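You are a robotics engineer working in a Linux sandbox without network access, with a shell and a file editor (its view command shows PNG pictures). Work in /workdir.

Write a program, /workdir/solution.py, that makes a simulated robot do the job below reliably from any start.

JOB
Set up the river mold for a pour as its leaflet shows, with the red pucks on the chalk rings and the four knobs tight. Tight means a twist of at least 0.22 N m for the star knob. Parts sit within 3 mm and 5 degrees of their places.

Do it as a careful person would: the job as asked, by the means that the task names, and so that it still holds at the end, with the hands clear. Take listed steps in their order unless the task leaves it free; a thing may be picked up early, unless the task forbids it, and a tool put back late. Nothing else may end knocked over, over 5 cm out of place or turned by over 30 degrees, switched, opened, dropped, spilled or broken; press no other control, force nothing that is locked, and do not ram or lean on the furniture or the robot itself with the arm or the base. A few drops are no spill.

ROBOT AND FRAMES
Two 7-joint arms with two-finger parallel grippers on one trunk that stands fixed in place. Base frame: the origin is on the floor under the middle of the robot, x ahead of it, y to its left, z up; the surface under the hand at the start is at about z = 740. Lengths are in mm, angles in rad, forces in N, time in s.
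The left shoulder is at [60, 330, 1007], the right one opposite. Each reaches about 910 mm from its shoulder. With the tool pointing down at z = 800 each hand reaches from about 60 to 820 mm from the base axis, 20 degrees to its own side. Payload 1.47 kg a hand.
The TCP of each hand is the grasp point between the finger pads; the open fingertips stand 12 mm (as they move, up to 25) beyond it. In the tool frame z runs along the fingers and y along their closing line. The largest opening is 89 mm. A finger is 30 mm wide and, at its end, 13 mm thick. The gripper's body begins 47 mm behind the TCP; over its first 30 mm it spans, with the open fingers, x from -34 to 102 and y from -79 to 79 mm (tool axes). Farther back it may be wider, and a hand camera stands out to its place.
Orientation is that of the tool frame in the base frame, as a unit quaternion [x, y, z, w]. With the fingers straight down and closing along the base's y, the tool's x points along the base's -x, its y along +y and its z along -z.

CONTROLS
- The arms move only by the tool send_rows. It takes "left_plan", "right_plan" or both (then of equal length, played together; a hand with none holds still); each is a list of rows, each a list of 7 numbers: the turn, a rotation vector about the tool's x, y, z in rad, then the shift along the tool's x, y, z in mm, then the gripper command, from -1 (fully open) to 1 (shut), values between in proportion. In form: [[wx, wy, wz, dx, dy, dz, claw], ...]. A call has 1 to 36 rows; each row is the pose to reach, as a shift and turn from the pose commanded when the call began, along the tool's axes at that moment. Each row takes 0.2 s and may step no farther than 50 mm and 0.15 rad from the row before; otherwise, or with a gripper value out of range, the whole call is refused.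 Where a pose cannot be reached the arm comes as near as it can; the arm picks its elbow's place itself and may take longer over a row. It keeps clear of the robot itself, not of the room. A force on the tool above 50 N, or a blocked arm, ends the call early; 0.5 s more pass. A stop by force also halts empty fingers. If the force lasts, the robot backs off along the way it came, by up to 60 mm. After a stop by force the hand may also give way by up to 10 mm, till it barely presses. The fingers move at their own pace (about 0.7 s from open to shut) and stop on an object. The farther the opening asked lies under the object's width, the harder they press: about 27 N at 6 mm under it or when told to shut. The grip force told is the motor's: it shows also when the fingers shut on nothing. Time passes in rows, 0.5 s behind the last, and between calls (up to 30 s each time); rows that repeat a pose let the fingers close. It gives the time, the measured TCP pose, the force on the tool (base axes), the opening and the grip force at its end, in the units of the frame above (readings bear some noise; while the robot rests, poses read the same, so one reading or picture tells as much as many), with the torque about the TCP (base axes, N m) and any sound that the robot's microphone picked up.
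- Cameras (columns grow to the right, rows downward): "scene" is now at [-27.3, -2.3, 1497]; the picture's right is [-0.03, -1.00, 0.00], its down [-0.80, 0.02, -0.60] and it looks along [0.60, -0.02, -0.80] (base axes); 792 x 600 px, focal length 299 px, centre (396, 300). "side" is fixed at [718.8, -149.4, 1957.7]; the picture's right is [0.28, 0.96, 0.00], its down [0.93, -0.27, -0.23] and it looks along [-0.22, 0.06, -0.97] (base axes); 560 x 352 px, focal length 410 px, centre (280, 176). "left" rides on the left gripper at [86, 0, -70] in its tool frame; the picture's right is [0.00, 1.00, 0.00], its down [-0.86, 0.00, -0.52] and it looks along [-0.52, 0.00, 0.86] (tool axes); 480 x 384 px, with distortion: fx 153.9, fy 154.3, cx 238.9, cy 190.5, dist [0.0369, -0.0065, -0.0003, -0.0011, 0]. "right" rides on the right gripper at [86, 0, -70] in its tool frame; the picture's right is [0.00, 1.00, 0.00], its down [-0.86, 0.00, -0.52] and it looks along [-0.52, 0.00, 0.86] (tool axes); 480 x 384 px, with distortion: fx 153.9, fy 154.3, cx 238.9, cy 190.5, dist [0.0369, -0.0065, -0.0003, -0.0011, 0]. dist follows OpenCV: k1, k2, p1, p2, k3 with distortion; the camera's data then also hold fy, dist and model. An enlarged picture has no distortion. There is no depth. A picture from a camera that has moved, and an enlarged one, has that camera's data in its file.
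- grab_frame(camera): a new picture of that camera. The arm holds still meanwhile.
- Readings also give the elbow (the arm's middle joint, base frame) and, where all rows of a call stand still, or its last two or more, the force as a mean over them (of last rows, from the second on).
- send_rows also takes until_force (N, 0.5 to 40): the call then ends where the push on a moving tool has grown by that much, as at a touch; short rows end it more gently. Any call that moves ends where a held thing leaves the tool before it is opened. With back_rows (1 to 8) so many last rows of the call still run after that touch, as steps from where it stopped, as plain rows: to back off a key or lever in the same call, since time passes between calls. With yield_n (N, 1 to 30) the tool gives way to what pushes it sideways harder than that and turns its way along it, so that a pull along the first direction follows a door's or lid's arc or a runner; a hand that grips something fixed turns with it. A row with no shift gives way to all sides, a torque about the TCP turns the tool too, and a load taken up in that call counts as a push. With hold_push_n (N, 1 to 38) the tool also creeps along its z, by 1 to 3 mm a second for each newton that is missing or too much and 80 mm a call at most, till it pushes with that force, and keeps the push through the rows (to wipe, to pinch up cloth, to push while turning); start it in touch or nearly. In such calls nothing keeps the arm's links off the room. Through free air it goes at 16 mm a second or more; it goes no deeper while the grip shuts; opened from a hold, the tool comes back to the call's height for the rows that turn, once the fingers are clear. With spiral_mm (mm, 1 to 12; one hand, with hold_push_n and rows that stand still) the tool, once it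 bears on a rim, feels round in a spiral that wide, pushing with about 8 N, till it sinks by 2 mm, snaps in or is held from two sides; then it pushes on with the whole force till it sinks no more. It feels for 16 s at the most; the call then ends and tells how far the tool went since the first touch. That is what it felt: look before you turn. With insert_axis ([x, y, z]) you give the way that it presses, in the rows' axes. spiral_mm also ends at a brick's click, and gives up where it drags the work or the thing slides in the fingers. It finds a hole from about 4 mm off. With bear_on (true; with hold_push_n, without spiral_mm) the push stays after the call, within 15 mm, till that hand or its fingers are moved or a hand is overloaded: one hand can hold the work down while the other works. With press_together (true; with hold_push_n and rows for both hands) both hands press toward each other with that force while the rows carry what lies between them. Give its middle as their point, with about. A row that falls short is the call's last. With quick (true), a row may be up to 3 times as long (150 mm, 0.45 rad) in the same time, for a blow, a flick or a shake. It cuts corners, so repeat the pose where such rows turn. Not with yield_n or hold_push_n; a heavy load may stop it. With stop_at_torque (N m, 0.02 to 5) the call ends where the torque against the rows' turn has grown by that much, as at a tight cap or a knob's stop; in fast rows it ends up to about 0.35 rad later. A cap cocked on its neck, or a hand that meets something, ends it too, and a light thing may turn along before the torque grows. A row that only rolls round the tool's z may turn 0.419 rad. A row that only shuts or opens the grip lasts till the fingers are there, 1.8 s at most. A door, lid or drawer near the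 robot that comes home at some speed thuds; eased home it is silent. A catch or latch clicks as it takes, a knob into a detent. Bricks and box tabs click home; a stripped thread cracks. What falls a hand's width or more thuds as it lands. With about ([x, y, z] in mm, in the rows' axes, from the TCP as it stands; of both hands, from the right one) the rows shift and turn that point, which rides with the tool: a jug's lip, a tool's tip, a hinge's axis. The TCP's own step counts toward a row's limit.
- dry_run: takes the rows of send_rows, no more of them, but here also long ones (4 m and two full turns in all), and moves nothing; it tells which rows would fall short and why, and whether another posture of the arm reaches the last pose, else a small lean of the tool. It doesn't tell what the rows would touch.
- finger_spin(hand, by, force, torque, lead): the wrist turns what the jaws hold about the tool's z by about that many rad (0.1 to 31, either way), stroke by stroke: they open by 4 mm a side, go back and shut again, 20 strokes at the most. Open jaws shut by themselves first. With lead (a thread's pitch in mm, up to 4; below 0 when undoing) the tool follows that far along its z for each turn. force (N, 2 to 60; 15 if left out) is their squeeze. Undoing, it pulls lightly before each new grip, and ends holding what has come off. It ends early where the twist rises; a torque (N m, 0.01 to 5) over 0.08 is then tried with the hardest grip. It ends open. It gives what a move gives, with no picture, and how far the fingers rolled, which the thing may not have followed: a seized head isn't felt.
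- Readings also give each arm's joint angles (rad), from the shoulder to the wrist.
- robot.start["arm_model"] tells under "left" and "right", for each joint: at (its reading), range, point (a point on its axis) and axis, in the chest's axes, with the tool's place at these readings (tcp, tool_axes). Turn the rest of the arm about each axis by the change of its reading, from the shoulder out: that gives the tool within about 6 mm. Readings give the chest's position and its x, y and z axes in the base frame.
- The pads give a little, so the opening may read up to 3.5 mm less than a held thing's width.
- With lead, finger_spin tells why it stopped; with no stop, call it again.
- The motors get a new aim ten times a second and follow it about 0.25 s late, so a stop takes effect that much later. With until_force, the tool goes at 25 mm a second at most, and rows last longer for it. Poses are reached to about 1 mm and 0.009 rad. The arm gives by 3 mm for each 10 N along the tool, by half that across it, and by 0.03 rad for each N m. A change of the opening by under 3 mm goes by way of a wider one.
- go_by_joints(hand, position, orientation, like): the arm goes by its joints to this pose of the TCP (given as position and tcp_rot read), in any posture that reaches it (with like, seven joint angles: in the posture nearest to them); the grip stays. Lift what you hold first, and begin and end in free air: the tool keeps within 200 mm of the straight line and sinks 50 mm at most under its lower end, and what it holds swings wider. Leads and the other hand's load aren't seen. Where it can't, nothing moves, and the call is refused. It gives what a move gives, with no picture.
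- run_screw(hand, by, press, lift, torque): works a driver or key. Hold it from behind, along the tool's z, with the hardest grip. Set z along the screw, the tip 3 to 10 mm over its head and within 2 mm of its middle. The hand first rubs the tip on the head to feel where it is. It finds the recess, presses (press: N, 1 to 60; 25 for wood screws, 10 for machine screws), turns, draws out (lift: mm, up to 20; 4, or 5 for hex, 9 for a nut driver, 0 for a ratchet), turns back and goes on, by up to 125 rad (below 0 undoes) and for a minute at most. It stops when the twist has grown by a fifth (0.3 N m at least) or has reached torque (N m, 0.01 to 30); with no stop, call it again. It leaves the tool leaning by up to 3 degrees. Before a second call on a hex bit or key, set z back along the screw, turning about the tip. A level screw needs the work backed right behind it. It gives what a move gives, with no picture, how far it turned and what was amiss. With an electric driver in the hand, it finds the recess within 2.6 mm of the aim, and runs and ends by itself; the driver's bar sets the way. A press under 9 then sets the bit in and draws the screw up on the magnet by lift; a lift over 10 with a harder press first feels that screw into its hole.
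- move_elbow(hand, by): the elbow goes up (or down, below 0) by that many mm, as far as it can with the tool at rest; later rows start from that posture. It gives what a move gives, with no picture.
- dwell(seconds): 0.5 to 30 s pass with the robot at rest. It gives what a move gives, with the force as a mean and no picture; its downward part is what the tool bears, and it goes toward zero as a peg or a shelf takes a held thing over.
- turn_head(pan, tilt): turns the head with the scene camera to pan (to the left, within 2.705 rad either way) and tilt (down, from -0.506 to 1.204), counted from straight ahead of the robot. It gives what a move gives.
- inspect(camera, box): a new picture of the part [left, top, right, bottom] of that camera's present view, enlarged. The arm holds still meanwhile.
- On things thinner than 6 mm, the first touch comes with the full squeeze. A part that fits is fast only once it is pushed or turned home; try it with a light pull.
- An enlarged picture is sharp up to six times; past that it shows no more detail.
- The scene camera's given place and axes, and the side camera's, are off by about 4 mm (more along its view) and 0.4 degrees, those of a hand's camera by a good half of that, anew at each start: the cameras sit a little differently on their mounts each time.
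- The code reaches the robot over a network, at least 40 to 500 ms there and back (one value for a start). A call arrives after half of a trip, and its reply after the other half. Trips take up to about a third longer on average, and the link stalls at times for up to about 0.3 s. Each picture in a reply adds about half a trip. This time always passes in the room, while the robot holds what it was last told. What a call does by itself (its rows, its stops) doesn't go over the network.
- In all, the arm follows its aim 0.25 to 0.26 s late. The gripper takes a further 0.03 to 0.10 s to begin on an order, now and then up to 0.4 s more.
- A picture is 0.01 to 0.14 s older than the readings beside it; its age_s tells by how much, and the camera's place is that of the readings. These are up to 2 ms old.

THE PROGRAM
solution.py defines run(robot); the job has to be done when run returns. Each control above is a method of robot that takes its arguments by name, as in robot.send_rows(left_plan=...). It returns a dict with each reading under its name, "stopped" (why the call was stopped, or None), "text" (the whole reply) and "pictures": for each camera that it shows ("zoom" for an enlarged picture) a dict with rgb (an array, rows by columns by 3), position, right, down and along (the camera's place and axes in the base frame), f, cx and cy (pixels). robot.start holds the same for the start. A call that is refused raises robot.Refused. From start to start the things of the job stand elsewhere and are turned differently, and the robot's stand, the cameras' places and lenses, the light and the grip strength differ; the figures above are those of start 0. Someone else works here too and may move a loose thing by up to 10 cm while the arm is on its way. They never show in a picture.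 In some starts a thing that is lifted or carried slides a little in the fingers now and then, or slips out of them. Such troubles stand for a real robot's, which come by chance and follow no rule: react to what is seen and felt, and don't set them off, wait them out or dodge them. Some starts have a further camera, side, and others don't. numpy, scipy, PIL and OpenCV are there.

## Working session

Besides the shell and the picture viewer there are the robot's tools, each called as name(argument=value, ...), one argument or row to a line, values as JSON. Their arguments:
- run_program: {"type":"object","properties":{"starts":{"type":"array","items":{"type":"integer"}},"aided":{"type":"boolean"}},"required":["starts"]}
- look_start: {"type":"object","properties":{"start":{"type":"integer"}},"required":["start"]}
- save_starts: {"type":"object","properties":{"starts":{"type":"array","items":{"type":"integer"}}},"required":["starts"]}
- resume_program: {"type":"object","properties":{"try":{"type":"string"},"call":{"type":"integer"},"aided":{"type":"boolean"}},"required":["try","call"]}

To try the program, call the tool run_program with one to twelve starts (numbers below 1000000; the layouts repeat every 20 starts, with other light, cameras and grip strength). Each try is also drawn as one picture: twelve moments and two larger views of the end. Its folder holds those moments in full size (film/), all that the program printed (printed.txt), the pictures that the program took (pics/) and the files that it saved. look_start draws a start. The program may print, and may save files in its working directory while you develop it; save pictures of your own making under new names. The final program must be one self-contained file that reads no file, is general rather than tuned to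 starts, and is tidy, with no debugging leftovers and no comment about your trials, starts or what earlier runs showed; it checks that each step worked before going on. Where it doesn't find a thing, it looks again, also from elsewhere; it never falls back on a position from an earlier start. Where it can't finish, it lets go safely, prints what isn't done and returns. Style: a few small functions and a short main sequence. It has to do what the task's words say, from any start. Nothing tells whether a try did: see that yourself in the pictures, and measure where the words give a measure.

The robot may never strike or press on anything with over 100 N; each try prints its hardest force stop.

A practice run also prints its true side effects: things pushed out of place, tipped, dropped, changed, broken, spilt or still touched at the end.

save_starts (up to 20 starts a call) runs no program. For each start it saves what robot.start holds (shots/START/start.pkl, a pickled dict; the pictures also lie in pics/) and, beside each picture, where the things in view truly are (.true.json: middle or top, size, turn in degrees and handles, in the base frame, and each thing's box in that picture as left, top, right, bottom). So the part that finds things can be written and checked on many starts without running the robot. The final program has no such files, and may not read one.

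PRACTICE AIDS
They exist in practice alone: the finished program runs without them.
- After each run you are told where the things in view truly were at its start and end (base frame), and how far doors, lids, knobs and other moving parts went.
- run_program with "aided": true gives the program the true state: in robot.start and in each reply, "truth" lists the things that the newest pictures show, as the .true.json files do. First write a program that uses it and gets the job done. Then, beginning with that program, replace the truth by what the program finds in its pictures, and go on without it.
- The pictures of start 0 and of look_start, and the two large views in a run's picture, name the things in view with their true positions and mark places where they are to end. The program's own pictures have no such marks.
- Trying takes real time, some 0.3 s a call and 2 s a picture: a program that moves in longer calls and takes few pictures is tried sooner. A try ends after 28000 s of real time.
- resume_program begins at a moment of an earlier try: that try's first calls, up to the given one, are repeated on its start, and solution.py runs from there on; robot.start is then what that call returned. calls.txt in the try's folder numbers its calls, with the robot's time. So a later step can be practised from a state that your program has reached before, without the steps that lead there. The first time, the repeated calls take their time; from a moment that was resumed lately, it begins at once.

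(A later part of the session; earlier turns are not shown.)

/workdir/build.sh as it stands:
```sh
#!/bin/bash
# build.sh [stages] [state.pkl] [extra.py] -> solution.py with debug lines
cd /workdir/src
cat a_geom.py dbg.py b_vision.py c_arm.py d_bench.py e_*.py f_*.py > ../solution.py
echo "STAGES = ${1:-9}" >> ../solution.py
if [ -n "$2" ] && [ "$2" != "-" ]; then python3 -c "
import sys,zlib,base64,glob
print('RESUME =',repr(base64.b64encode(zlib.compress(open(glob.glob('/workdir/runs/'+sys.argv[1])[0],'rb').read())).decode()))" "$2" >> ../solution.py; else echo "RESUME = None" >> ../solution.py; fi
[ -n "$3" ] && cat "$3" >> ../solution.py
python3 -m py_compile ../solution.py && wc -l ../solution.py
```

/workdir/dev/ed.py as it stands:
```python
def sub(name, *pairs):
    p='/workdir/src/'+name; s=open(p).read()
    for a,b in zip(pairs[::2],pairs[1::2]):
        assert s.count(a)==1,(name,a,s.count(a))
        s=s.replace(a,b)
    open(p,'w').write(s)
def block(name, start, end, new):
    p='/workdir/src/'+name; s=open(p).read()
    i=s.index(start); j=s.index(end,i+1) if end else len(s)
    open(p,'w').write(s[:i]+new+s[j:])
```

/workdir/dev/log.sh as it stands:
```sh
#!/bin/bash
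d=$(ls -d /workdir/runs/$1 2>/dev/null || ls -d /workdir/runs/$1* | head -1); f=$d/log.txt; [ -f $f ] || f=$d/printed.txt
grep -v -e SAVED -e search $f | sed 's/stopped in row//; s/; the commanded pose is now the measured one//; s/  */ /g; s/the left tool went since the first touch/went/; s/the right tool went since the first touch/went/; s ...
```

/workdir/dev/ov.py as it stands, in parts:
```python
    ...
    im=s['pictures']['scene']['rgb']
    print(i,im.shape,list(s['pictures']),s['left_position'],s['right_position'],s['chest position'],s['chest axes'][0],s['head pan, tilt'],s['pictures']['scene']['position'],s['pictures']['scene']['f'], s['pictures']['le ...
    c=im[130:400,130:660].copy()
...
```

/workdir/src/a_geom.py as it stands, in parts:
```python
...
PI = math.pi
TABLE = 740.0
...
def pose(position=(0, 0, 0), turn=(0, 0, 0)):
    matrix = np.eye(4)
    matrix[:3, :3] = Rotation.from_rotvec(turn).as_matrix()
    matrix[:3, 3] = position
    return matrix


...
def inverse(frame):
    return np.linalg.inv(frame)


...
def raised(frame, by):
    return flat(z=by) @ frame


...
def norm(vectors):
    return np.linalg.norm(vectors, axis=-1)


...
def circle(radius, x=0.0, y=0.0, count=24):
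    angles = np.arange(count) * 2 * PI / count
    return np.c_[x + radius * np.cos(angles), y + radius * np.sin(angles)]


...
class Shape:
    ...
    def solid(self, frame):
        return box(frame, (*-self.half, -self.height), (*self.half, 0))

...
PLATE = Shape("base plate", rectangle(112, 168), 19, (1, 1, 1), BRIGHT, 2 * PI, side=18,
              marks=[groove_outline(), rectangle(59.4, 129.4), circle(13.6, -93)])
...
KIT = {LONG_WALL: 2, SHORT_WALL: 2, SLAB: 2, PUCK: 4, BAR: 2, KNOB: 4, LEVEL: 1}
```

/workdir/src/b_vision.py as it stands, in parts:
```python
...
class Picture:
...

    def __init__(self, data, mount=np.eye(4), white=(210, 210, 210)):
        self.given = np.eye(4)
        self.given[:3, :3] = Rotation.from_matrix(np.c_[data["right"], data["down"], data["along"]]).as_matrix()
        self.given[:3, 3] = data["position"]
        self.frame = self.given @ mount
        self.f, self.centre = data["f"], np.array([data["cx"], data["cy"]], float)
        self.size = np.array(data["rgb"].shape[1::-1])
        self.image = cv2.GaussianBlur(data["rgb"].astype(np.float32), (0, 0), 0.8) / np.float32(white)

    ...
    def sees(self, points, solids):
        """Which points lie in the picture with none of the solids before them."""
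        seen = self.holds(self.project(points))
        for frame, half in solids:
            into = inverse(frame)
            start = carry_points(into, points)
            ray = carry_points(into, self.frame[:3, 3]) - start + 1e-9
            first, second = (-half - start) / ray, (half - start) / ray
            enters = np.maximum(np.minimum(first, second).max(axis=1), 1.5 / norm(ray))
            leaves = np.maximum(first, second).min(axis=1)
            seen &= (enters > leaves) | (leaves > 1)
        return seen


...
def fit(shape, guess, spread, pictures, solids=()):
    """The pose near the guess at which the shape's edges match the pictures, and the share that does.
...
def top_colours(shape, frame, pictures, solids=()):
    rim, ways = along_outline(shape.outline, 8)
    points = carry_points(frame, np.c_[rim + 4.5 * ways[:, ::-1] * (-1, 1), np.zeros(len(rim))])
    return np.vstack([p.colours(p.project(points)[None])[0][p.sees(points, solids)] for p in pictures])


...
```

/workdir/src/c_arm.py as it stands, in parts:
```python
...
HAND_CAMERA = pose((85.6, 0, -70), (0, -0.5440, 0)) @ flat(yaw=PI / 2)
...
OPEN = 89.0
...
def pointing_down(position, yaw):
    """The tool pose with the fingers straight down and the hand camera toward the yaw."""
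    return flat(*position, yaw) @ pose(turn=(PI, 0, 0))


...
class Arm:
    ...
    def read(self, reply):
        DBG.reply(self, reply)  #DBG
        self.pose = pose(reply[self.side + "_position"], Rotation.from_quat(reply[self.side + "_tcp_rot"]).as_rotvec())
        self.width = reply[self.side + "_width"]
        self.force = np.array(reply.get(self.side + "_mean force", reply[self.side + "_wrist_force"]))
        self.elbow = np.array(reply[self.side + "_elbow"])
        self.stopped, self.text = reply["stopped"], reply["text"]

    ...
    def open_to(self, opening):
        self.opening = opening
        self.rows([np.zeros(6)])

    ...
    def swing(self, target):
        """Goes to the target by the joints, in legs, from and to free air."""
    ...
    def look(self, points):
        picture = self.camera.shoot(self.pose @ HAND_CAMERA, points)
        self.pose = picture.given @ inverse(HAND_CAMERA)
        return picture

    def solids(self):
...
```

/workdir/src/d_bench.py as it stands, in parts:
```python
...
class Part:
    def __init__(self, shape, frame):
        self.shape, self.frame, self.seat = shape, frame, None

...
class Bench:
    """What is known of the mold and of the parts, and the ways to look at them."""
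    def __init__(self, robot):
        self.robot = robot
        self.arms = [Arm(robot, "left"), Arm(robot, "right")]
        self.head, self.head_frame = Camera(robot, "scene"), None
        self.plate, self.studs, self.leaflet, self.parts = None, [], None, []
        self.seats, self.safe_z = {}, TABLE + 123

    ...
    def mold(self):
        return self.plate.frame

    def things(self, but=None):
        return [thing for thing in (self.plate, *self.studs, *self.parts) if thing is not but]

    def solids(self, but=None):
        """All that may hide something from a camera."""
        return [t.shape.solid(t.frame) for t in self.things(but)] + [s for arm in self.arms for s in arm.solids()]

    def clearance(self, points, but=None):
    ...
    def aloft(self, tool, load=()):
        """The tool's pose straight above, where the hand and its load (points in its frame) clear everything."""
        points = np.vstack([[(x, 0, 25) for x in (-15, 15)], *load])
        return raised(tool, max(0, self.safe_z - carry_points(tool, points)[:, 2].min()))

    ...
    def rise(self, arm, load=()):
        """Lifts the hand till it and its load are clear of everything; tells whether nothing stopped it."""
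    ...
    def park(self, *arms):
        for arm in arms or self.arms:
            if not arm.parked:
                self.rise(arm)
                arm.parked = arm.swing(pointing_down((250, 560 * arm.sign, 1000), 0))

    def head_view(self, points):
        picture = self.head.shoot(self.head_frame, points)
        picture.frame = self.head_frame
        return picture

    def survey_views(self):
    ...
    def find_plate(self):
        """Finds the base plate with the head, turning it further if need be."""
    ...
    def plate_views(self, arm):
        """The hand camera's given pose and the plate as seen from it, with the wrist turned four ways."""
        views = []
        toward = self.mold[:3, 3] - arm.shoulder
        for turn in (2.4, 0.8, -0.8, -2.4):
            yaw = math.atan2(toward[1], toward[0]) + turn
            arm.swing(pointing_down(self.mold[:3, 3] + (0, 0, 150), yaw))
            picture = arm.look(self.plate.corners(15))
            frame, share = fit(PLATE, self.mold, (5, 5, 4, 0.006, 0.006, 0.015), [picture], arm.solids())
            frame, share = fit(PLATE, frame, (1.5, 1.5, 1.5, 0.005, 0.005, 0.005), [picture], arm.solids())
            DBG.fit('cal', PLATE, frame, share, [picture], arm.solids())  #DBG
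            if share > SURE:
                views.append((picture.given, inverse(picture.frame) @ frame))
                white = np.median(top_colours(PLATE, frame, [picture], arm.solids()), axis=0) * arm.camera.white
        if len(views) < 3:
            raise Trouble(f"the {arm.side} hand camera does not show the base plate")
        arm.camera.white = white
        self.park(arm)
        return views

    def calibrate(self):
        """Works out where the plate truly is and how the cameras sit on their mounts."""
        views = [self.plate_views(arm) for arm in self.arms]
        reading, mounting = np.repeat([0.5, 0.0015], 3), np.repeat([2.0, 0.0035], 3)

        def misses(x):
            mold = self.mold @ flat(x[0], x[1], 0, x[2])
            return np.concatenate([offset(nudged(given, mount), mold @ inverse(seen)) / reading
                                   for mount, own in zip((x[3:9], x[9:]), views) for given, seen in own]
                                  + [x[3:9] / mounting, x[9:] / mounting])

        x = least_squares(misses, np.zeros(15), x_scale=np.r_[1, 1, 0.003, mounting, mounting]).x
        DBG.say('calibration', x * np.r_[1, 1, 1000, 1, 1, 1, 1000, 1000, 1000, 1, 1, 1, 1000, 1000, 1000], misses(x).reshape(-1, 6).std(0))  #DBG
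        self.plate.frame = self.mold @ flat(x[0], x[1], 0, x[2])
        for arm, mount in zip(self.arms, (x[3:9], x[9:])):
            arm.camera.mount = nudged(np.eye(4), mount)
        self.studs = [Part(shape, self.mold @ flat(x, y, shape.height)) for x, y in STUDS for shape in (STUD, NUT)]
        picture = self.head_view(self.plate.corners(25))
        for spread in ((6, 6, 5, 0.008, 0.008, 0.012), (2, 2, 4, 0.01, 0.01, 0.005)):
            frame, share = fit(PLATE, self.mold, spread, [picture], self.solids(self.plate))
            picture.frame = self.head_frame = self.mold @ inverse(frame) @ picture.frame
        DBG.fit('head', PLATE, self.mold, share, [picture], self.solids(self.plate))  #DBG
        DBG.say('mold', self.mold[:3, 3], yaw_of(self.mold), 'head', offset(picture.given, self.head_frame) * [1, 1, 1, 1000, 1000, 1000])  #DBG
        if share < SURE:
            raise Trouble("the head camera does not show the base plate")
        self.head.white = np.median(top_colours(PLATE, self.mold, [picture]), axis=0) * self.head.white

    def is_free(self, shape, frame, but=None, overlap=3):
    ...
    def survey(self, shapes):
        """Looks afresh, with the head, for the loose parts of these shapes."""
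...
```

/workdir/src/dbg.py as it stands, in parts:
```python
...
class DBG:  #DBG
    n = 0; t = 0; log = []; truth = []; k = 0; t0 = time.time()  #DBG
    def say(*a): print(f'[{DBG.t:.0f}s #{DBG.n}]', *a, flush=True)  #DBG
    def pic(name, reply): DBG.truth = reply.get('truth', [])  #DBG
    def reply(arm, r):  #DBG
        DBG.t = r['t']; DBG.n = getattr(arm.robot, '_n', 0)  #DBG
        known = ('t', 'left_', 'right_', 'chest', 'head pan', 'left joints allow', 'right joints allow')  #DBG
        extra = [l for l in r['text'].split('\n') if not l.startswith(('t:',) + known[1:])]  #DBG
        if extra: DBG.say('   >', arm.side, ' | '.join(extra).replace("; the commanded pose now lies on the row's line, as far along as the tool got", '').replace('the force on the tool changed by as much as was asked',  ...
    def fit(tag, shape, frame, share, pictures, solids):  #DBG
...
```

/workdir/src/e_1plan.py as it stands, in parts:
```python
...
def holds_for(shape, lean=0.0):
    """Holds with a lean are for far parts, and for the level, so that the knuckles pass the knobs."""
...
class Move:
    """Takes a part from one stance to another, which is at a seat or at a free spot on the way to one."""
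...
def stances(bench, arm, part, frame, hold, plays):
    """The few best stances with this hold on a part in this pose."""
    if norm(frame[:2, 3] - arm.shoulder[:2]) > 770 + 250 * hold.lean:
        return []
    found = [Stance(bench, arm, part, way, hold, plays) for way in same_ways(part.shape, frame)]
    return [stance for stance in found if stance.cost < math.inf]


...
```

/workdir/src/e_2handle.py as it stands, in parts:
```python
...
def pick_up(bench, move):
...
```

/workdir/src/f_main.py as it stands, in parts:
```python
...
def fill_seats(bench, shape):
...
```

View /workdir/dev/a.png

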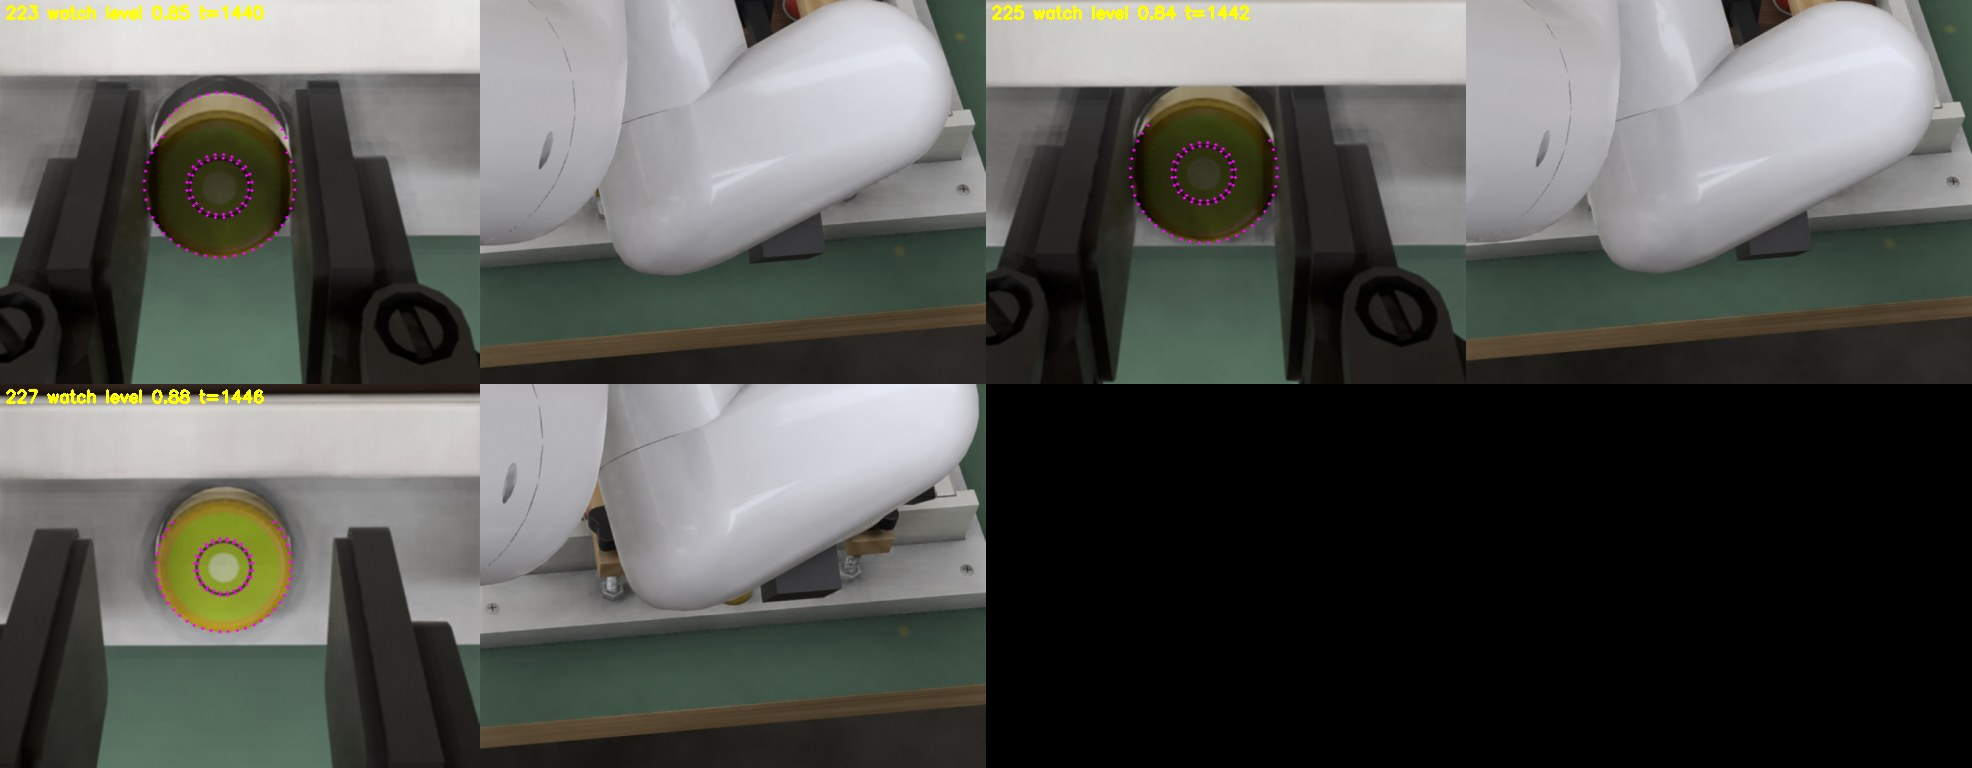

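```bash
cd /workdir; cat > /tmp/e.py <<'EOF'
import sys; sys.path.insert(0,'/workdir/dev')
from ed import *
sub('dbg.py',"    def say(*a): print(f'[{DBG.t:.0f}s #{DBG.n}]', *a, flush=True)  #DBG",
"""    def say(*a):  #DBG
        with open('log.txt', 'a') as f: print(f'[{DBG.t:.0f}s #{DBG.n}]', *a, file=f)  #DBG""",
"extra = [l for l in r['text'].split('\\n') if not l.startswith(('t:',) + known[1:])]","extra = [l for l in r['text'].split('\\n') if not l.startswith(('t:', 'stops so far') + known[1:])]")
sub('b_vision.py','''    def __init__(self, data, mount=np.eye(4), white=(210, 210, 210)):
        self.given = np.eye(4)
''','''    def __init__(self, data, mount=np.eye(4), white=(210, 210, 210)):
        self.given, self.arm_solids = np.eye(4), []
''','''        for frame, half in solids:
''','''        for frame, half in (*solids, *self.arm_solids):
''')
sub('c_arm.py','''        self.pose = picture.given @ inverse(HAND_CAMERA)
''','''        self.pose = picture.given @ inverse(HAND_CAMERA)
        picture.arm_solids = self.solids()
''')
sub('d_bench.py','''        """All that may hide something from a camera."""
        return [t.shape.solid(t.frame) for t in self.things(but)] + [s for arm in self.arms for s in arm.solids()]
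''','''        return [thing.shape.solid(thing.frame) for thing in self.things(but)]
''','''        picture.frame = self.head_frame
        return picture
''','''        picture.frame, picture.arm_solids = self.head_frame, [solid for arm in self.arms for solid in arm.solids()]
        return picture

    def look_around(self, site, radius=200):
        """Pictures of a site on the table from two sides with a hand camera, and with the head."""
        points = [(site[0] + x, site[1] + y, TABLE + 20) for x, y in circle(radius, count=8)]
        arm, other = sorted(self.arms, key=lambda arm: norm(arm.shoulder[:2] - site[:2]))
        self.park(other)
        self.rise(arm)
        pictures = []
        for turn in (PI / 2, -PI / 2):
            x, y = site[:2] - arm.shoulder[:2]
            arm.swing(pointing_down((*site[:2], TABLE + 240), math.atan2(y, x) + turn))
            pictures.append(arm.look(points))
        self.park(arm)
        return pictures + [self.head_view(points)]
''','''[picture], arm.solids())
            frame, share = fit(PLATE, frame, (1.5, 1.5, 1.5, 0.005, 0.005, 0.005), [picture], arm.solids())''','''[picture])
            frame, share = fit(PLATE, frame, (1.5, 1.5, 1.5, 0.005, 0.005, 0.005), [picture])''',
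"top_colours(PLATE, frame, [picture], arm.solids())","top_colours(PLATE, frame, [picture])")
EOF
python3 /tmp/e.py; cat > src/x2.py <<'EOF'
def run(robot):
    b = Bench(robot); b.find_plate(); b.calibrate(); b.survey(list(KIT))
    seed = int(abs(robot.start['right_position'][0] * 10 + robot.start['left_position'][1] * 1000)); rng = np.random.default_rng(seed)
    stage = [0, 0, 1, 2, 4, 5][seed % 6]; DBG.say('STAGE', stage)
    for shape in list(KIT)[:stage]: fill_seats(b, shape)
    shapes = list(KIT)[stage:]; rng.shuffle(shapes); k = 0
    for shape in shapes + (shapes if stage >= 4 else []):
      try:
        picks = [(st.cost + h.cost, p, st) for arm in b.arms for p in b.parts if p.shape is shape and p.seat is None for h in holds_for(shape, 0) for st in stances(b, arm, p, p.frame, h, (7, 5, 3))]
        if not picks: continue
        _, p, st = min(picks, key=lambda e: e[0]); mv = Move(p, st, st, None); arm = mv.arm
        pick_up(b, mv); b.rise(arm, mv.load)
        t = rng.uniform(0.5, 1.1) if rng.random() < 0.6 else rng.uniform(0, 0.5)
        site = p.frame[:2, 3] * (1 - t) + t * b.mold[:2, 3] + rng.normal(size=2) * 25
        x, y = site - arm.shoulder[:2]
        goal = pointing_down((*site, 0), math.atan2(y, x) + rng.uniform(-2, 2)); goal = b.aloft(goal, mv.load)
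        goal = raised(goal, 10) @ pose(turn=(rng.uniform(-.45, .45), rng.uniform(-.1, .1) * (1 if shape.half[0] > 30 else 7), 0))
        arm.swing(goal)
        d = rng.normal(size=2); d = d / norm(d) * rng.uniform(3, 25)
        plan = [[0, 0, 0, d[0] * i, d[1] * i, 0, 1 if i < 2 else -1] for i in range(1, 6)]
        arm.opening = OPEN
        arm.read(robot.send_rows(**{arm.side + '_plan': plan})); arm.open_to(OPEN)
        b.parts.remove(p); site = arm.pose[:3, 3]
        pics = b.look_around(site)
        truth = robot.grab_frame(camera='scene').get('truth', [])
        r2 = DBG.truth
        data = dict(shape=shape.name, site=site, truth=truth, pics=[dict(vars(q), image=q.image.astype(np.float16)) for q in pics], things=[(t.shape.name, t.frame) for t in b.things()], leaflet=b.leaflet)
        pickle.dump(data, open(f'drop_{k}.pkl', 'wb')); k += 1
        DBG.say('DROP', shape.name, site, [(t['centre'], t['tilt']) for t in truth if shape.name.split()[-1] in t['name']])
        near = [t for t in truth if shape.name.split()[0].replace('long', 'long') in t['name'] or shape.name in t['name']]
      except Exception as e:
        DBG.say('EXC', repr(e)); 
        for a in b.arms: a.open_to(OPEN)
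    b.park()
EOF
./build.sh 9 - src/x2.py
```

```text
1210 ../solution.py
cat: src/x2.py: No such file or directory
```

run_program(
  starts=[0,1,2,3,4,5,10,11,16,18],
  aided=true,
)

```text
start 0: the program ran to its end; ended at 1516 s after 752 calls; force stops 0; side effects: none; picture: runs/015_start0/film.png
truly, at the start (base frame, mm): long mold wall middle [552.0, 167.0, 762.0], turned 8.0 degrees; short mold wall middle [526.0, 296.0, 762.0], turned -90.0 degrees; walnut slab middle [499.0, -283.0, 751.0], turned -3.0 degrees; clamp bar middle [550.0, -477.0, 748.0], turned 95.0 degrees; long mold wall middle [621.0, 241.0, 762.0], turned 0.0 degrees; short mold wall middle [473.0, 448.0, 762.0], turned -171.0 degrees; walnut slab middle [579.0, -381.0, 751.0], turned 177.0 degrees; clamp bar middle [522.0, -568.0, 748.0], turned 89.0 degrees; hold-down puck middle [394.0, 268.0, 751.0], turned -28.0 degrees; hold-down puck middle [592.0, 349.0, 751.0], turned 151.0 degrees; hold-down puck middle [722.0, 369.0, 751.0], turned -177.0 degrees; hold-down puck middle [368.0, 171.0, 751.0], turned -3.0 degrees; bubble level middle [522.0, 363.0, 747.0], turned -8.0 degrees; star knob middle [695.0, -13.0, 750.0], turned 96.0 degrees; star knob middle [738.0, 75.0, 750.0], turned -113.0 degrees; star knob middle [756.0, -224.0, 750.0], turned -169.0 degrees
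truly, at the end (base frame, mm): long mold wall middle [581.0, -80.0, 775.0], turned 90.0 degrees; short mold wall middle [515.0, 56.0, 775.0], turned -90.0 degrees; walnut slab middle [551.0, -79.0, 770.0], turned 90.0 degrees; clamp bar middle [515.0, -156.0, 811.0], turned 90.0 degrees; long mold wall middle [449.0, -80.0, 775.0], turned -90.0 degrees; short mold wall middle [515.0, -216.0, 775.0], turned 90.0 degrees; walnut slab middle [478.0, -79.0, 770.0], turned -90.0 degrees; clamp bar middle [515.0, -6.0, 811.0], turned 90.0 degrees; hold-down puck middle [469.0, -154.0, 792.0], turned -68.0 degrees; hold-down puck middle [560.0, -154.0, 792.0], turned 101.0 degrees; hold-down puck middle [560.0, -3.0, 792.0], turned 144.0 degrees; hold-down puck middle [471.0, -4.0, 792.0], turned -24.0 degrees; bubble level middle [422.0, -80.0, 761.0], turned -59.0 degrees; star knob middle [605.0, -155.0, 829.0], turned 60.0 degrees; star knob middle [605.0, -5.0, 829.0], turned -152.0 degrees; star knob middle [425.0, -5.0, 829.0], turned -149.0 degrees

start 1: the program ran to its end; ended at 1353 s after 605 calls; force stops 0; side effects: none; picture: runs/015_start1/film.png
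truly, at the start (base frame, mm): long mold wall middle [540.0, 229.0, 762.0], turned 7.0 degrees; short mold wall middle [483.0, 425.0, 762.0], turned -3.0 degrees; walnut slab middle [524.0, -208.0, 751.0], turned -2.0 degrees; clamp bar middle [494.0, -382.0, 748.0], turned 85.0 degrees; long mold wall middle [561.0, 313.0, 762.0], turned 10.0 degrees; short mold wall middle [736.0, 441.0, 762.0], turned -156.0 degrees; walnut slab middle [539.0, -293.0, 751.0], turned -180.0 degrees; clamp bar middle [621.0, -506.0, 748.0], turned -48.0 degrees; hold-down puck middle [396.0, 450.0, 751.0], turned -164.0 degrees; hold-down puck middle [555.0, 506.0, 751.0], turned 45.0 degrees; hold-down puck middle [605.0, 399.0, 751.0], turned 73.0 degrees; hold-down puck middle [410.0, 519.0, 751.0], turned 51.0 degrees; bubble level middle [593.0, 452.0, 747.0], turned -160.0 degrees; star knob middle [706.0, 169.0, 750.0], turned 2.0 degrees; star knob middle [702.0, 81.0, 750.0], turned 45.0 degrees; star knob middle [699.0, -91.0, 750.0], turned -153.0 degrees
truly, at the end (base frame, mm): long mold wall middle [581.0, 20.0, 775.0], turned 90.0 degrees; short mold wall middle [516.0, -116.0, 775.0], turned -90.0 degrees; walnut slab middle [552.0, 21.0, 770.0], turned 90.0 degrees; clamp bar middle [516.0, -54.0, 811.0], turned 90.0 degrees; long mold wall middle [449.0, 20.0, 775.0], turned -90.0 degrees; short mold wall middle [516.0, 156.0, 775.0], turned 90.0 degrees; walnut slab middle [479.0, 21.0, 770.0], turned -90.0 degrees; clamp bar middle [516.0, 96.0, 811.0], turned 90.0 degrees; hold-down puck middle [471.0, 96.0, 792.0], turned 145.0 degrees; hold-down puck middle [560.0, 96.0, 792.0], turned 5.0 degrees; hold-down puck middle [560.0, -55.0, 792.0], turned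 23.0 degrees; hold-down puck middle [470.0, -54.0, 792.0], turned -19.0 degrees; bubble level middle [421.0, 20.0, 761.0], turned 138.0 degrees; star knob middle [425.0, -55.0, 829.0], turned -78.0 degrees; star knob middle [605.0, 95.0, 829.0], turned 138.0 degrees; star knob middle [425.0, 95.0, 829.0], turned -153.0 degrees

start 2: the program ran to its end; ended at 1604 s after 668 calls; force stops 0; side effects: none; picture: runs/015_start2/film.png
truly, at the start (base frame, mm): long mold wall middle [714.0, 167.0, 762.0], turned 87.0 degrees; short mold wall middle [623.0, 471.0, 762.0], turned -149.0 degrees; walnut slab middle [490.0, -233.0, 751.0], turned -173.0 degrees; clamp bar middle [424.0, -421.0, 748.0], turned -82.0 degrees; long mold wall middle [517.0, 230.0, 762.0], turned 0.0 degrees; short mold wall middle [530.0, 383.0, 762.0], turned -94.0 degrees; walnut slab middle [598.0, -326.0, 751.0], turned 0.0 degrees; clamp bar middle [425.0, -553.0, 748.0], turned 72.0 degrees; hold-down puck middle [489.0, 152.0, 751.0], turned 147.0 degrees; hold-down puck middle [515.0, 466.0, 751.0], turned 20.0 degrees; hold-down puck middle [378.0, 427.0, 751.0], turned -87.0 degrees; hold-down puck middle [459.0, 427.0, 751.0], turned 102.0 degrees; bubble level middle [586.0, 178.0, 747.0], turned -95.0 degrees; star knob middle [636.0, 91.0, 750.0], turned -14.0 degrees; star knob middle [332.0, -10.0, 750.0], turned 173.0 degrees; star knob middle [639.0, -133.0, 750.0], turned 103.0 degrees
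truly, at the end (base frame, mm): long mold wall middle [531.0, -30.0, 775.0], turned 90.0 degrees; short mold wall middle [466.0, -166.0, 775.0], turned 90.0 degrees; walnut slab middle [501.0, -31.0, 770.0], turned 90.0 degrees; clamp bar middle [465.0, 45.0, 811.0], turned -90.0 degrees; long mold wall middle [399.0, -30.0, 775.0], turned -90.0 degrees; short mold wall middle [465.0, 107.0, 775.0], turned -90.0 degrees; walnut slab middle [429.0, -30.0, 770.0], turned -90.0 degrees; clamp bar middle [464.0, -104.0, 811.0], turned 90.0 degrees; hold-down puck middle [509.0, -105.0, 792.0], turned -123.0 degrees; hold-down puck middle [510.0, 45.0, 792.0], turned -29.0 degrees; hold-down puck middle [419.0, -105.0, 792.0], turned -156.0 degrees; hold-down puck middle [421.0, 45.0, 792.0], turned 52.0 degrees; bubble level middle [372.0, -29.0, 761.0], turned -125.0 degrees; star knob middle [375.0, -105.0, 829.0], turned -79.0 degrees; star knob middle [555.0, 45.0, 829.0], turned 133.0 degrees; star knob middle [555.0, -105.0, 829.0], turned 66.0 degrees

start 3: the program ran to its end; ended at 1350 s after 631 calls; force stops 0; side effects: none; picture: runs/015_start3/film.png
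truly, at the start (base frame, mm): long mold wall middle [505.0, 135.0, 762.0], turned 0.0 degrees; short mold wall middle [498.0, 401.0, 762.0], turned 10.0 degrees; walnut slab middle [709.0, -336.0, 751.0], turned 2.0 degrees; clamp bar middle [512.0, -489.0, 748.0], turned -97.0 degrees; long mold wall middle [592.0, 206.0, 762.0], turned 2.0 degrees; short mold wall middle [670.0, 331.0, 762.0], turned -131.0 degrees; walnut slab middle [502.0, -418.0, 751.0], turned 179.0 degrees; clamp bar middle [476.0, -581.0, 748.0], turned -75.0 degrees; hold-down puck middle [440.0, 304.0, 751.0], turned -106.0 degrees; hold-down puck middle [375.0, 398.0, 751.0], turned 81.0 degrees; hold-down puck middle [594.0, 92.0, 751.0], turned -91.0 degrees; hold-down puck middle [401.0, 173.0, 751.0], turned -170.0 degrees; bubble level middle [567.0, 271.0, 747.0], turned -170.0 degrees; star knob middle [642.0, 37.0, 750.0], turned -88.0 degrees; star knob middle [685.0, -27.0, 750.0], turned 85.0 degrees; star knob middle [610.0, -168.0, 750.0], turned -5.0 degrees
truly, at the end (base frame, mm): long mold wall middle [531.0, -80.0, 775.0], turned 90.0 degrees; short mold wall middle [465.0, -216.0, 775.0], turned -90.0 degrees; walnut slab middle [502.0, -80.0, 770.0], turned 90.0 degrees; clamp bar middle [464.0, -156.0, 811.0], turned -90.0 degrees; long mold wall middle [399.0, -80.0, 775.0], turned -90.0 degrees; short mold wall middle [465.0, 56.0, 775.0], turned -90.0 degrees; walnut slab middle [429.0, -81.0, 770.0], turned -90.0 degrees; clamp bar middle [465.0, -5.0, 811.0], turned -90.0 degrees; hold-down puck middle [421.0, -157.0, 792.0], turned -155.0 degrees; hold-down puck middle [510.0, -156.0, 792.0], turned 21.0 degrees; hold-down puck middle [420.0, -5.0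, 792.0], turned -110.0 degrees; hold-down puck middle [510.0, -6.0, 792.0], turned 170.0 degrees; bubble level middle [371.0, -80.0, 761.0], turned 139.0 degrees; star knob middle [375.0, -155.0, 829.0], turned -149.0 degrees; star knob middle [555.0, -155.0, 829.0], turned 64.0 degrees; star knob middle [555.0, -5.0, 829.0], turned -7.0 degrees

start 4: the program ran to its end; ended at 1317 s after 624 calls; force stops 0; side effects: none; picture: runs/015_start4/film.png
truly, at the start (base frame, mm): long mold wall middle [559.0, 182.0, 762.0], turned -2.0 degrees; short mold wall middle [552.0, 320.0, 762.0], turned -96.0 degrees; walnut slab middle [512.0, -240.0, 751.0], turned -11.0 degrees; clamp bar middle [497.0, -410.0, 748.0], turned 87.0 degrees; long mold wall middle [564.0, 222.0, 762.0], turned 0.0 degrees; short mold wall middle [680.0, 351.0, 762.0], turned -26.0 degrees; walnut slab middle [540.0, -334.0, 751.0], turned 179.0 degrees; clamp bar middle [678.0, -507.0, 748.0], turned -119.0 degrees; hold-down puck middle [514.0, 400.0, 751.0], turned 162.0 degrees; hold-down puck middle [566.0, 369.0, 751.0], turned -42.0 degrees; hold-down puck middle [389.0, 337.0, 751.0], turned 169.0 degrees; hold-down puck middle [371.0, 163.0, 751.0], turned -23.0 degrees; bubble level middle [425.0, 412.0, 747.0], turned -114.0 degrees; star knob middle [721.0, 80.0, 750.0], turned 5.0 degrees; star knob middle [684.0, -20.0, 750.0], turned -71.0 degrees; star knob middle [687.0, -149.0, 750.0], turned -57.0 degrees
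truly, at the end (base frame, mm): long mold wall middle [581.0, -29.0, 775.0], turned 90.0 degrees; short mold wall middle [514.0, 106.0, 775.0], turned -90.0 degrees; walnut slab middle [550.0, -29.0, 770.0], turned 90.0 degrees; clamp bar middle [514.0, 45.0, 811.0], turned 90.0 degrees; long mold wall middle [449.0, -30.0, 775.0], turned -90.0 degrees; short mold wall middle [515.0, -166.0, 775.0], turned -90.0 degrees; walnut slab middle [478.0, -30.0, 770.0], turned -90.0 degrees; clamp bar middle [515.0, -105.0, 811.0], turned -90.0 degrees; hold-down puck middle [469.0, 44.0, 792.0], turned 121.0 degrees; hold-down puck middle [470.0, -106.0, 792.0], turned -92.0 degrees; hold-down puck middle [558.0, 46.0, 792.0], turned 140.0 degrees; hold-down puck middle [558.0, -105.0, 792.0], turned -33.0 degrees; bubble level middle [422.0, -30.0, 761.0], turned -164.0 degrees; star knob middle [425.0, -105.0, 829.0], turned -79.0 degrees; star knob middle [605.0, 45.0, 829.0], turned -79.0 degrees; star knob middle [605.0, -105.0, 829.0], turned -83.0 degrees

start 5: the program ran to its end; ended at 1296 s after 634 calls; force stops 0; side effects: none; picture: runs/015_start5/film.png
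truly, at the start (base frame, mm): long mold wall middle [507.0, 114.0, 762.0], turned 0.0 degrees; short mold wall middle [475.0, 213.0, 762.0], turned -83.0 degrees; walnut slab middle [456.0, -285.0, 751.0], turned -6.0 degrees; clamp bar middle [449.0, -456.0, 748.0], turned -95.0 degrees; long mold wall middle [472.0, 157.0, 762.0], turned 2.0 degrees; short mold wall middle [680.0, 365.0, 762.0], turned -53.0 degrees; walnut slab middle [517.0, -380.0, 751.0], turned 175.0 degrees; clamp bar middle [545.0, -584.0, 748.0], turned -140.0 degrees; hold-down puck middle [425.0, 371.0, 751.0], turned 167.0 degrees; hold-down puck middle [380.0, 291.0, 751.0], turned 121.0 degrees; hold-down puck middle [592.0, 232.0, 751.0], turned -37.0 degrees; hold-down puck middle [356.0, 352.0, 751.0], turned -168.0 degrees; bubble level middle [575.0, 381.0, 747.0], turned -54.0 degrees; star knob middle [642.0, -300.0, 750.0], turned 1.0 degrees; star knob middle [627.0, -96.0, 750.0], turned 160.0 degrees; star knob middle [610.0, -21.0, 750.0], turned -115.0 degrees
truly, at the end (base frame, mm): long mold wall middle [531.0, -80.0, 775.0], turned 90.0 degrees; short mold wall middle [465.0, -216.0, 775.0], turned -90.0 degrees; walnut slab middle [429.0, -78.0, 770.0], turned -90.0 degrees; clamp bar middle [466.0, -4.0, 811.0], turned -90.0 degrees; long mold wall middle [399.0, -80.0, 775.0], turned -90.0 degrees; short mold wall middle [465.0, 57.0, 775.0], turned -90.0 degrees; walnut slab middle [502.0, -78.0, 770.0], turned 90.0 degrees; clamp bar middle [465.0, -154.0, 811.0], turned -90.0 degrees; hold-down puck middle [421.0, -3.0, 792.0], turned 117.0 degrees; hold-down puck middle [509.0, -155.0, 792.0], turned 81.0 degrees; hold-down puck middle [511.0, -4.0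, 792.0], turned -67.0 degrees; hold-down puck middle [421.0, -153.0, 792.0], turned 132.0 degrees; bubble level middle [372.0, -80.0, 761.0], turned -116.0 degrees; star knob middle [555.0, -155.0, 829.0], turned -3.0 degrees; star knob middle [375.0, -155.0, 829.0], turned 135.0 degrees; star knob middle [375.0, -5.0, 829.0], turned -152.0 degrees

start 10: the program ran to its end; ended at 1571 s after 670 calls; force stops 0; side effects: none; picture: runs/015_start10/film.png
truly, at the start (base frame, mm): long mold wall middle [664.0, 175.0, 762.0], turned -8.0 degrees; short mold wall middle [497.0, 337.0, 762.0], turned 171.0 degrees; walnut slab middle [489.0, -256.0, 751.0], turned 178.0 degrees; clamp bar middle [576.0, -398.0, 748.0], turned -93.0 degrees; long mold wall middle [586.0, 246.0, 762.0], turned 2.0 degrees; short mold wall middle [698.0, 356.0, 762.0], turned -154.0 degrees; walnut slab middle [511.0, -330.0, 751.0], turned -1.0 degrees; clamp bar middle [667.0, -477.0, 748.0], turned 74.0 degrees; hold-down puck middle [429.0, 396.0, 751.0], turned -37.0 degrees; hold-down puck middle [555.0, 405.0, 751.0], turned -36.0 degrees; hold-down puck middle [462.0, 464.0, 751.0], turned 116.0 degrees; hold-down puck middle [713.0, 482.0, 751.0], turned -87.0 degrees; bubble level middle [551.0, 299.0, 747.0], turned 103.0 degrees; star knob middle [618.0, 328.0, 750.0], turned -116.0 degrees; star knob middle [685.0, -141.0, 750.0], turned 106.0 degrees; star knob middle [678.0, -217.0, 750.0], turned -5.0 degrees
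truly, at the end (base frame, mm): long mold wall middle [449.0, -30.0, 775.0], turned -90.0 degrees; short mold wall middle [515.0, -166.0, 775.0], turned 90.0 degrees; walnut slab middle [479.0, -30.0, 770.0], turned -90.0 degrees; clamp bar middle [516.0, 46.0, 811.0], turned -90.0 degrees; long mold wall middle [581.0, -29.0, 775.0], turned 90.0 degrees; short mold wall middle [515.0, 106.0, 775.0], turned 90.0 degrees; walnut slab middle [552.0, -29.0, 770.0], turned 90.0 degrees; clamp bar middle [516.0, -106.0, 811.0], turned 90.0 degrees; hold-down puck middle [561.0, 47.0, 792.0], turned -77.0 degrees; hold-down puck middle [560.0, -104.0, 792.0], turned -85.0 degrees; hold-down puck middle [470.0, 44.0, 792.0], turned 65.0 degrees; hold-down puck middle [469.0, -106.0, 792.0], turned -148.0 degrees; bubble level middle [422.0, -30.0, 761.0], turned 64.0 degrees; star knob middle [605.0, 45.0, 829.0], turned -148.0 degrees; star knob middle [605.0, -105.0, 829.0], turned 66.0 degrees; star knob middle [425.0, -105.0, 829.0], turned -4.0 degrees

start 11: the program ran to its end; ended at 1437 s after 733 calls; force stops 0; side effects: none; picture: runs/015_start11/film.png
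truly, at the start (base frame, mm): long mold wall middle [518.0, 251.0, 762.0], turned -3.0 degrees; short mold wall middle [394.0, 385.0, 762.0], turned -81.0 degrees; walnut slab middle [452.0, -222.0, 751.0], turned 0.0 degrees; clamp bar middle [531.0, -504.0, 748.0], turned 70.0 degrees; long mold wall middle [515.0, 310.0, 762.0], turned 0.0 degrees; short mold wall middle [450.0, 544.0, 762.0], turned -103.0 degrees; walnut slab middle [484.0, -315.0, 751.0], turned 175.0 degrees; clamp bar middle [450.0, -394.0, 748.0], turned 82.0 degrees; hold-down puck middle [613.0, 440.0, 751.0], turned -159.0 degrees; hold-down puck middle [454.0, 455.0, 751.0], turned -133.0 degrees; hold-down puck middle [332.0, 165.0, 751.0], turned 42.0 degrees; hold-down puck middle [350.0, 516.0, 751.0], turned 53.0 degrees; bubble level middle [396.0, 440.0, 747.0], turned -136.0 degrees; star knob middle [513.0, 401.0, 750.0], turned 134.0 degrees; star knob middle [732.0, -208.0, 750.0], turned -72.0 degrees; star knob middle [624.0, -139.0, 750.0], turned 120.0 degrees
truly, at the end (base frame, mm): long mold wall middle [531.0, 20.0, 775.0], turned 90.0 degrees; short mold wall middle [465.0, 156.0, 775.0], turned -90.0 degrees; walnut slab middle [501.0, 21.0, 770.0], turned 90.0 degrees; clamp bar middle [465.0, -55.0, 811.0], turned 90.0 degrees; long mold wall middle [399.0, 20.0, 775.0], turned -90.0 degrees; short mold wall middle [465.0, -116.0, 775.0], turned -90.0 degrees; walnut slab middle [428.0, 21.0, 770.0], turned -90.0 degrees; clamp bar middle [465.0, 95.0, 811.0], turned 90.0 degrees; hold-down puck middle [420.0, -55.0, 792.0], turned 140.0 degrees; hold-down puck middle [509.0, -54.0, 792.0], turned 170.0 degrees; hold-down puck middle [420.0, 96.0, 792.0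], turned -138.0 degrees; hold-down puck middle [509.0, 97.0, 792.0], turned -7.0 degrees; bubble level middle [372.0, 21.0, 761.0], turned 164.0 degrees; star knob middle [375.0, 95.0, 829.0], turned 64.0 degrees; star knob middle [555.0, -55.0, 829.0], turned -77.0 degrees; star knob middle [555.0, 95.0, 829.0], turned 131.0 degrees

start 16: the program ran to its end; ended at 1346 s after 640 calls; force stops 0; side effects: none; picture: runs/015_start16/film.png
truly, at the start (base frame, mm): long mold wall middle [514.0, 194.0, 762.0], turned -6.0 degrees; short mold wall middle [385.0, 432.0, 762.0], turned 47.0 degrees; walnut slab middle [587.0, -271.0, 751.0], turned 173.0 degrees; clamp bar middle [589.0, -542.0, 748.0], turned 96.0 degrees; long mold wall middle [528.0, 244.0, 762.0], turned 3.0 degrees; short mold wall middle [626.0, 414.0, 762.0], turned -33.0 degrees; walnut slab middle [523.0, -394.0, 751.0], turned 178.0 degrees; clamp bar middle [461.0, -477.0, 748.0], turned -84.0 degrees; hold-down puck middle [589.0, 309.0, 751.0], turned -112.0 degrees; hold-down puck middle [523.0, 374.0, 751.0], turned -2.0 degrees; hold-down puck middle [328.0, 325.0, 751.0], turned -14.0 degrees; hold-down puck middle [476.0, 330.0, 751.0], turned 178.0 degrees; bubble level middle [671.0, 103.0, 747.0], turned 96.0 degrees; star knob middle [612.0, 99.0, 750.0], turned 88.0 degrees; star knob middle [649.0, 28.0, 750.0], turned -9.0 degrees; star knob middle [645.0, -47.0, 750.0], turned -68.0 degrees
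truly, at the end (base frame, mm): long mold wall middle [399.0, -30.0, 775.0], turned -90.0 degrees; short mold wall middle [465.0, 106.0, 775.0], turned 90.0 degrees; walnut slab middle [502.0, -29.0, 770.0], turned 90.0 degrees; clamp bar middle [466.0, 46.0, 811.0], turned 90.0 degrees; long mold wall middle [531.0, -30.0, 775.0], turned 90.0 degrees; short mold wall middle [465.0, -166.0, 775.0], turned -90.0 degrees; walnut slab middle [429.0, -30.0, 770.0], turned -90.0 degrees; clamp bar middle [465.0, -104.0, 811.0], turned -90.0 degrees; hold-down puck middle [509.0, 45.0, 792.0], turned -142.0 degrees; hold-down puck middle [509.0, -106.0, 792.0], turned -51.0 degrees; hold-down puck middle [418.0, -103.0, 792.0], turned -64.0 degrees; hold-down puck middle [422.0, 47.0, 792.0], turned 138.0 degrees; bubble level middle [372.0, -30.0, 761.0], turned 106.0 degrees; star knob middle [555.0, -105.0, 829.0], turned 67.0 degrees; star knob middle [375.0, -105.0, 829.0], turned -79.0 degrees; star knob middle [555.0, 45.0, 829.0], turned -85.0 degrees

start 18: the program ran to its end; ended at 1322 s after 626 calls; force stops 0; side effects: none; picture: runs/015_start18/film.png
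truly, at the start (base frame, mm): long mold wall middle [538.0, 165.0, 762.0], turned -8.0 degrees; short mold wall middle [412.0, 292.0, 762.0], turned -76.0 degrees; walnut slab middle [508.0, -273.0, 751.0], turned -5.0 degrees; clamp bar middle [457.0, -428.0, 748.0], turned -93.0 degrees; long mold wall middle [483.0, 225.0, 762.0], turned -1.0 degrees; short mold wall middle [359.0, 484.0, 762.0], turned -176.0 degrees; walnut slab middle [615.0, -357.0, 751.0], turned 0.0 degrees; clamp bar middle [486.0, -506.0, 748.0], turned -81.0 degrees; hold-down puck middle [527.0, 367.0, 751.0], turned -129.0 degrees; hold-down puck middle [323.0, 381.0, 751.0], turned -70.0 degrees; hold-down puck middle [431.0, 381.0, 751.0], turned 122.0 degrees; hold-down puck middle [377.0, 350.0, 751.0], turned 25.0 degrees; bubble level middle [604.0, 417.0, 747.0], turned -4.0 degrees; star knob middle [704.0, 306.0, 750.0], turned 153.0 degrees; star knob middle [594.0, 325.0, 750.0], turned -12.0 degrees; star knob middle [653.0, -156.0, 750.0], turned -146.0 degrees
truly, at the end (base frame, mm): long mold wall middle [531.0, -30.0, 775.0], turned 90.0 degrees; short mold wall middle [465.0, 106.0, 775.0], turned -90.0 degrees; walnut slab middle [429.0, -30.0, 770.0], turned -90.0 degrees; clamp bar middle [464.0, -105.0, 811.0], turned -90.0 degrees; long mold wall middle [399.0, -30.0, 775.0], turned -90.0 degrees; short mold wall middle [465.0, -166.0, 775.0], turned 90.0 degrees; walnut slab middle [502.0, -29.0, 770.0], turned 90.0 degrees; clamp bar middle [466.0, 45.0, 811.0], turned -90.0 degrees; hold-down puck middle [510.0, -105.0, 792.0], turned -179.0 degrees; hold-down puck middle [422.0, 45.0, 792.0], turned -119.0 degrees; hold-down puck middle [420.0,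 -106.0, 792.0], turned 62.0 degrees; hold-down puck middle [511.0, 45.0, 792.0], turned -14.0 degrees; bubble level middle [372.0, -30.0, 761.0], turned -64.0 degrees; star knob middle [555.0, -105.0, 829.0], turned 61.0 degrees; star knob middle [375.0, 45.0, 829.0], turned -77.0 degrees; star knob middle [375.0, -105.0, 829.0], turned -154.0 degrees
```

```bash
cd /workdir; for s in 0 1 2 3 4 5 10 11 16 18; do dev/log.sh 015_start$s | awk -v s=$s '/MOVE/{n++; m=$0} /TROUBLE|GIVE|passed its limit|EXC/{print s" "n": "$0} /drag/{print s" "$0; d=1} /check/{if(d)print; d=0} /TRUTH/{ if ($NF>3) print}' | cut -c1-130; done; sed -i 's/stage = \[0, 0, 1, 2, 4, 5\]\[seed % 6\]/stage = {552: 0, 540: 1, 714: 2, 505: 4, 559: 5, 507: 0}.get(int([t for t in robot.start["truth"] if "long" in t["name"]][0]["centre"][0]), 0)/; s/(shapes if stage >= 4 else \[\])/(shapes if stage >= 1 else []) + ([KNOB] if stage >= 4 else [])/' src/x2.py; ./build.sh 9 - x2.py; tail -3 solution.py; rm -rf runs/00[2-9]* runs/01[0-3]*
```

```text
0 5: [252s #197] TROUBLE the hand is held back
0 7: [323s #250] TROUBLE the fingers did not get down to a slab
0 [327s #253] MOVE drag slab right [ 500.28 -279.13] -> [ 500.28 -319.13 762. ] 2.6
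[351s #264] check 0.51 0.75 moved [ 1.3 2.4 -0.7 -0.1 1.3 -22.7] 85 off [ 1.3 2.4 -0.7 -0.1 1.3 -22.7] at [ 501.72 -316.88 761.32]
2 [324s #202] MOVE drag slab right [ 489.77 -233.01] -> [ 489.77 -257.01 762. ] 2.6
[352s #215] check 0.37 0.82 moved [-1.8 -7.1 -0.1 -0. -0.3 1.2] 69 off [-1.8 -7.1 -0.1 -0. -0.3 1.2] at [ 490.78 -249.74 761.91]
4 10: [430s #351] TROUBLE a puck is not where it was
10 1: [93s #39] TROUBLE a long wall is not where it was
11 6: [373s #313] TROUBLE the hand is held back
11 12: [572s #488] TROUBLE a clamp bar is not where it was
16 5: [228s #176] TROUBLE a slab is not where it was
1244 ../solution.py
        DBG.say('EXC', repr(e)); 
        for a in b.arms: a.open_to(OPEN)
    b.park()
```

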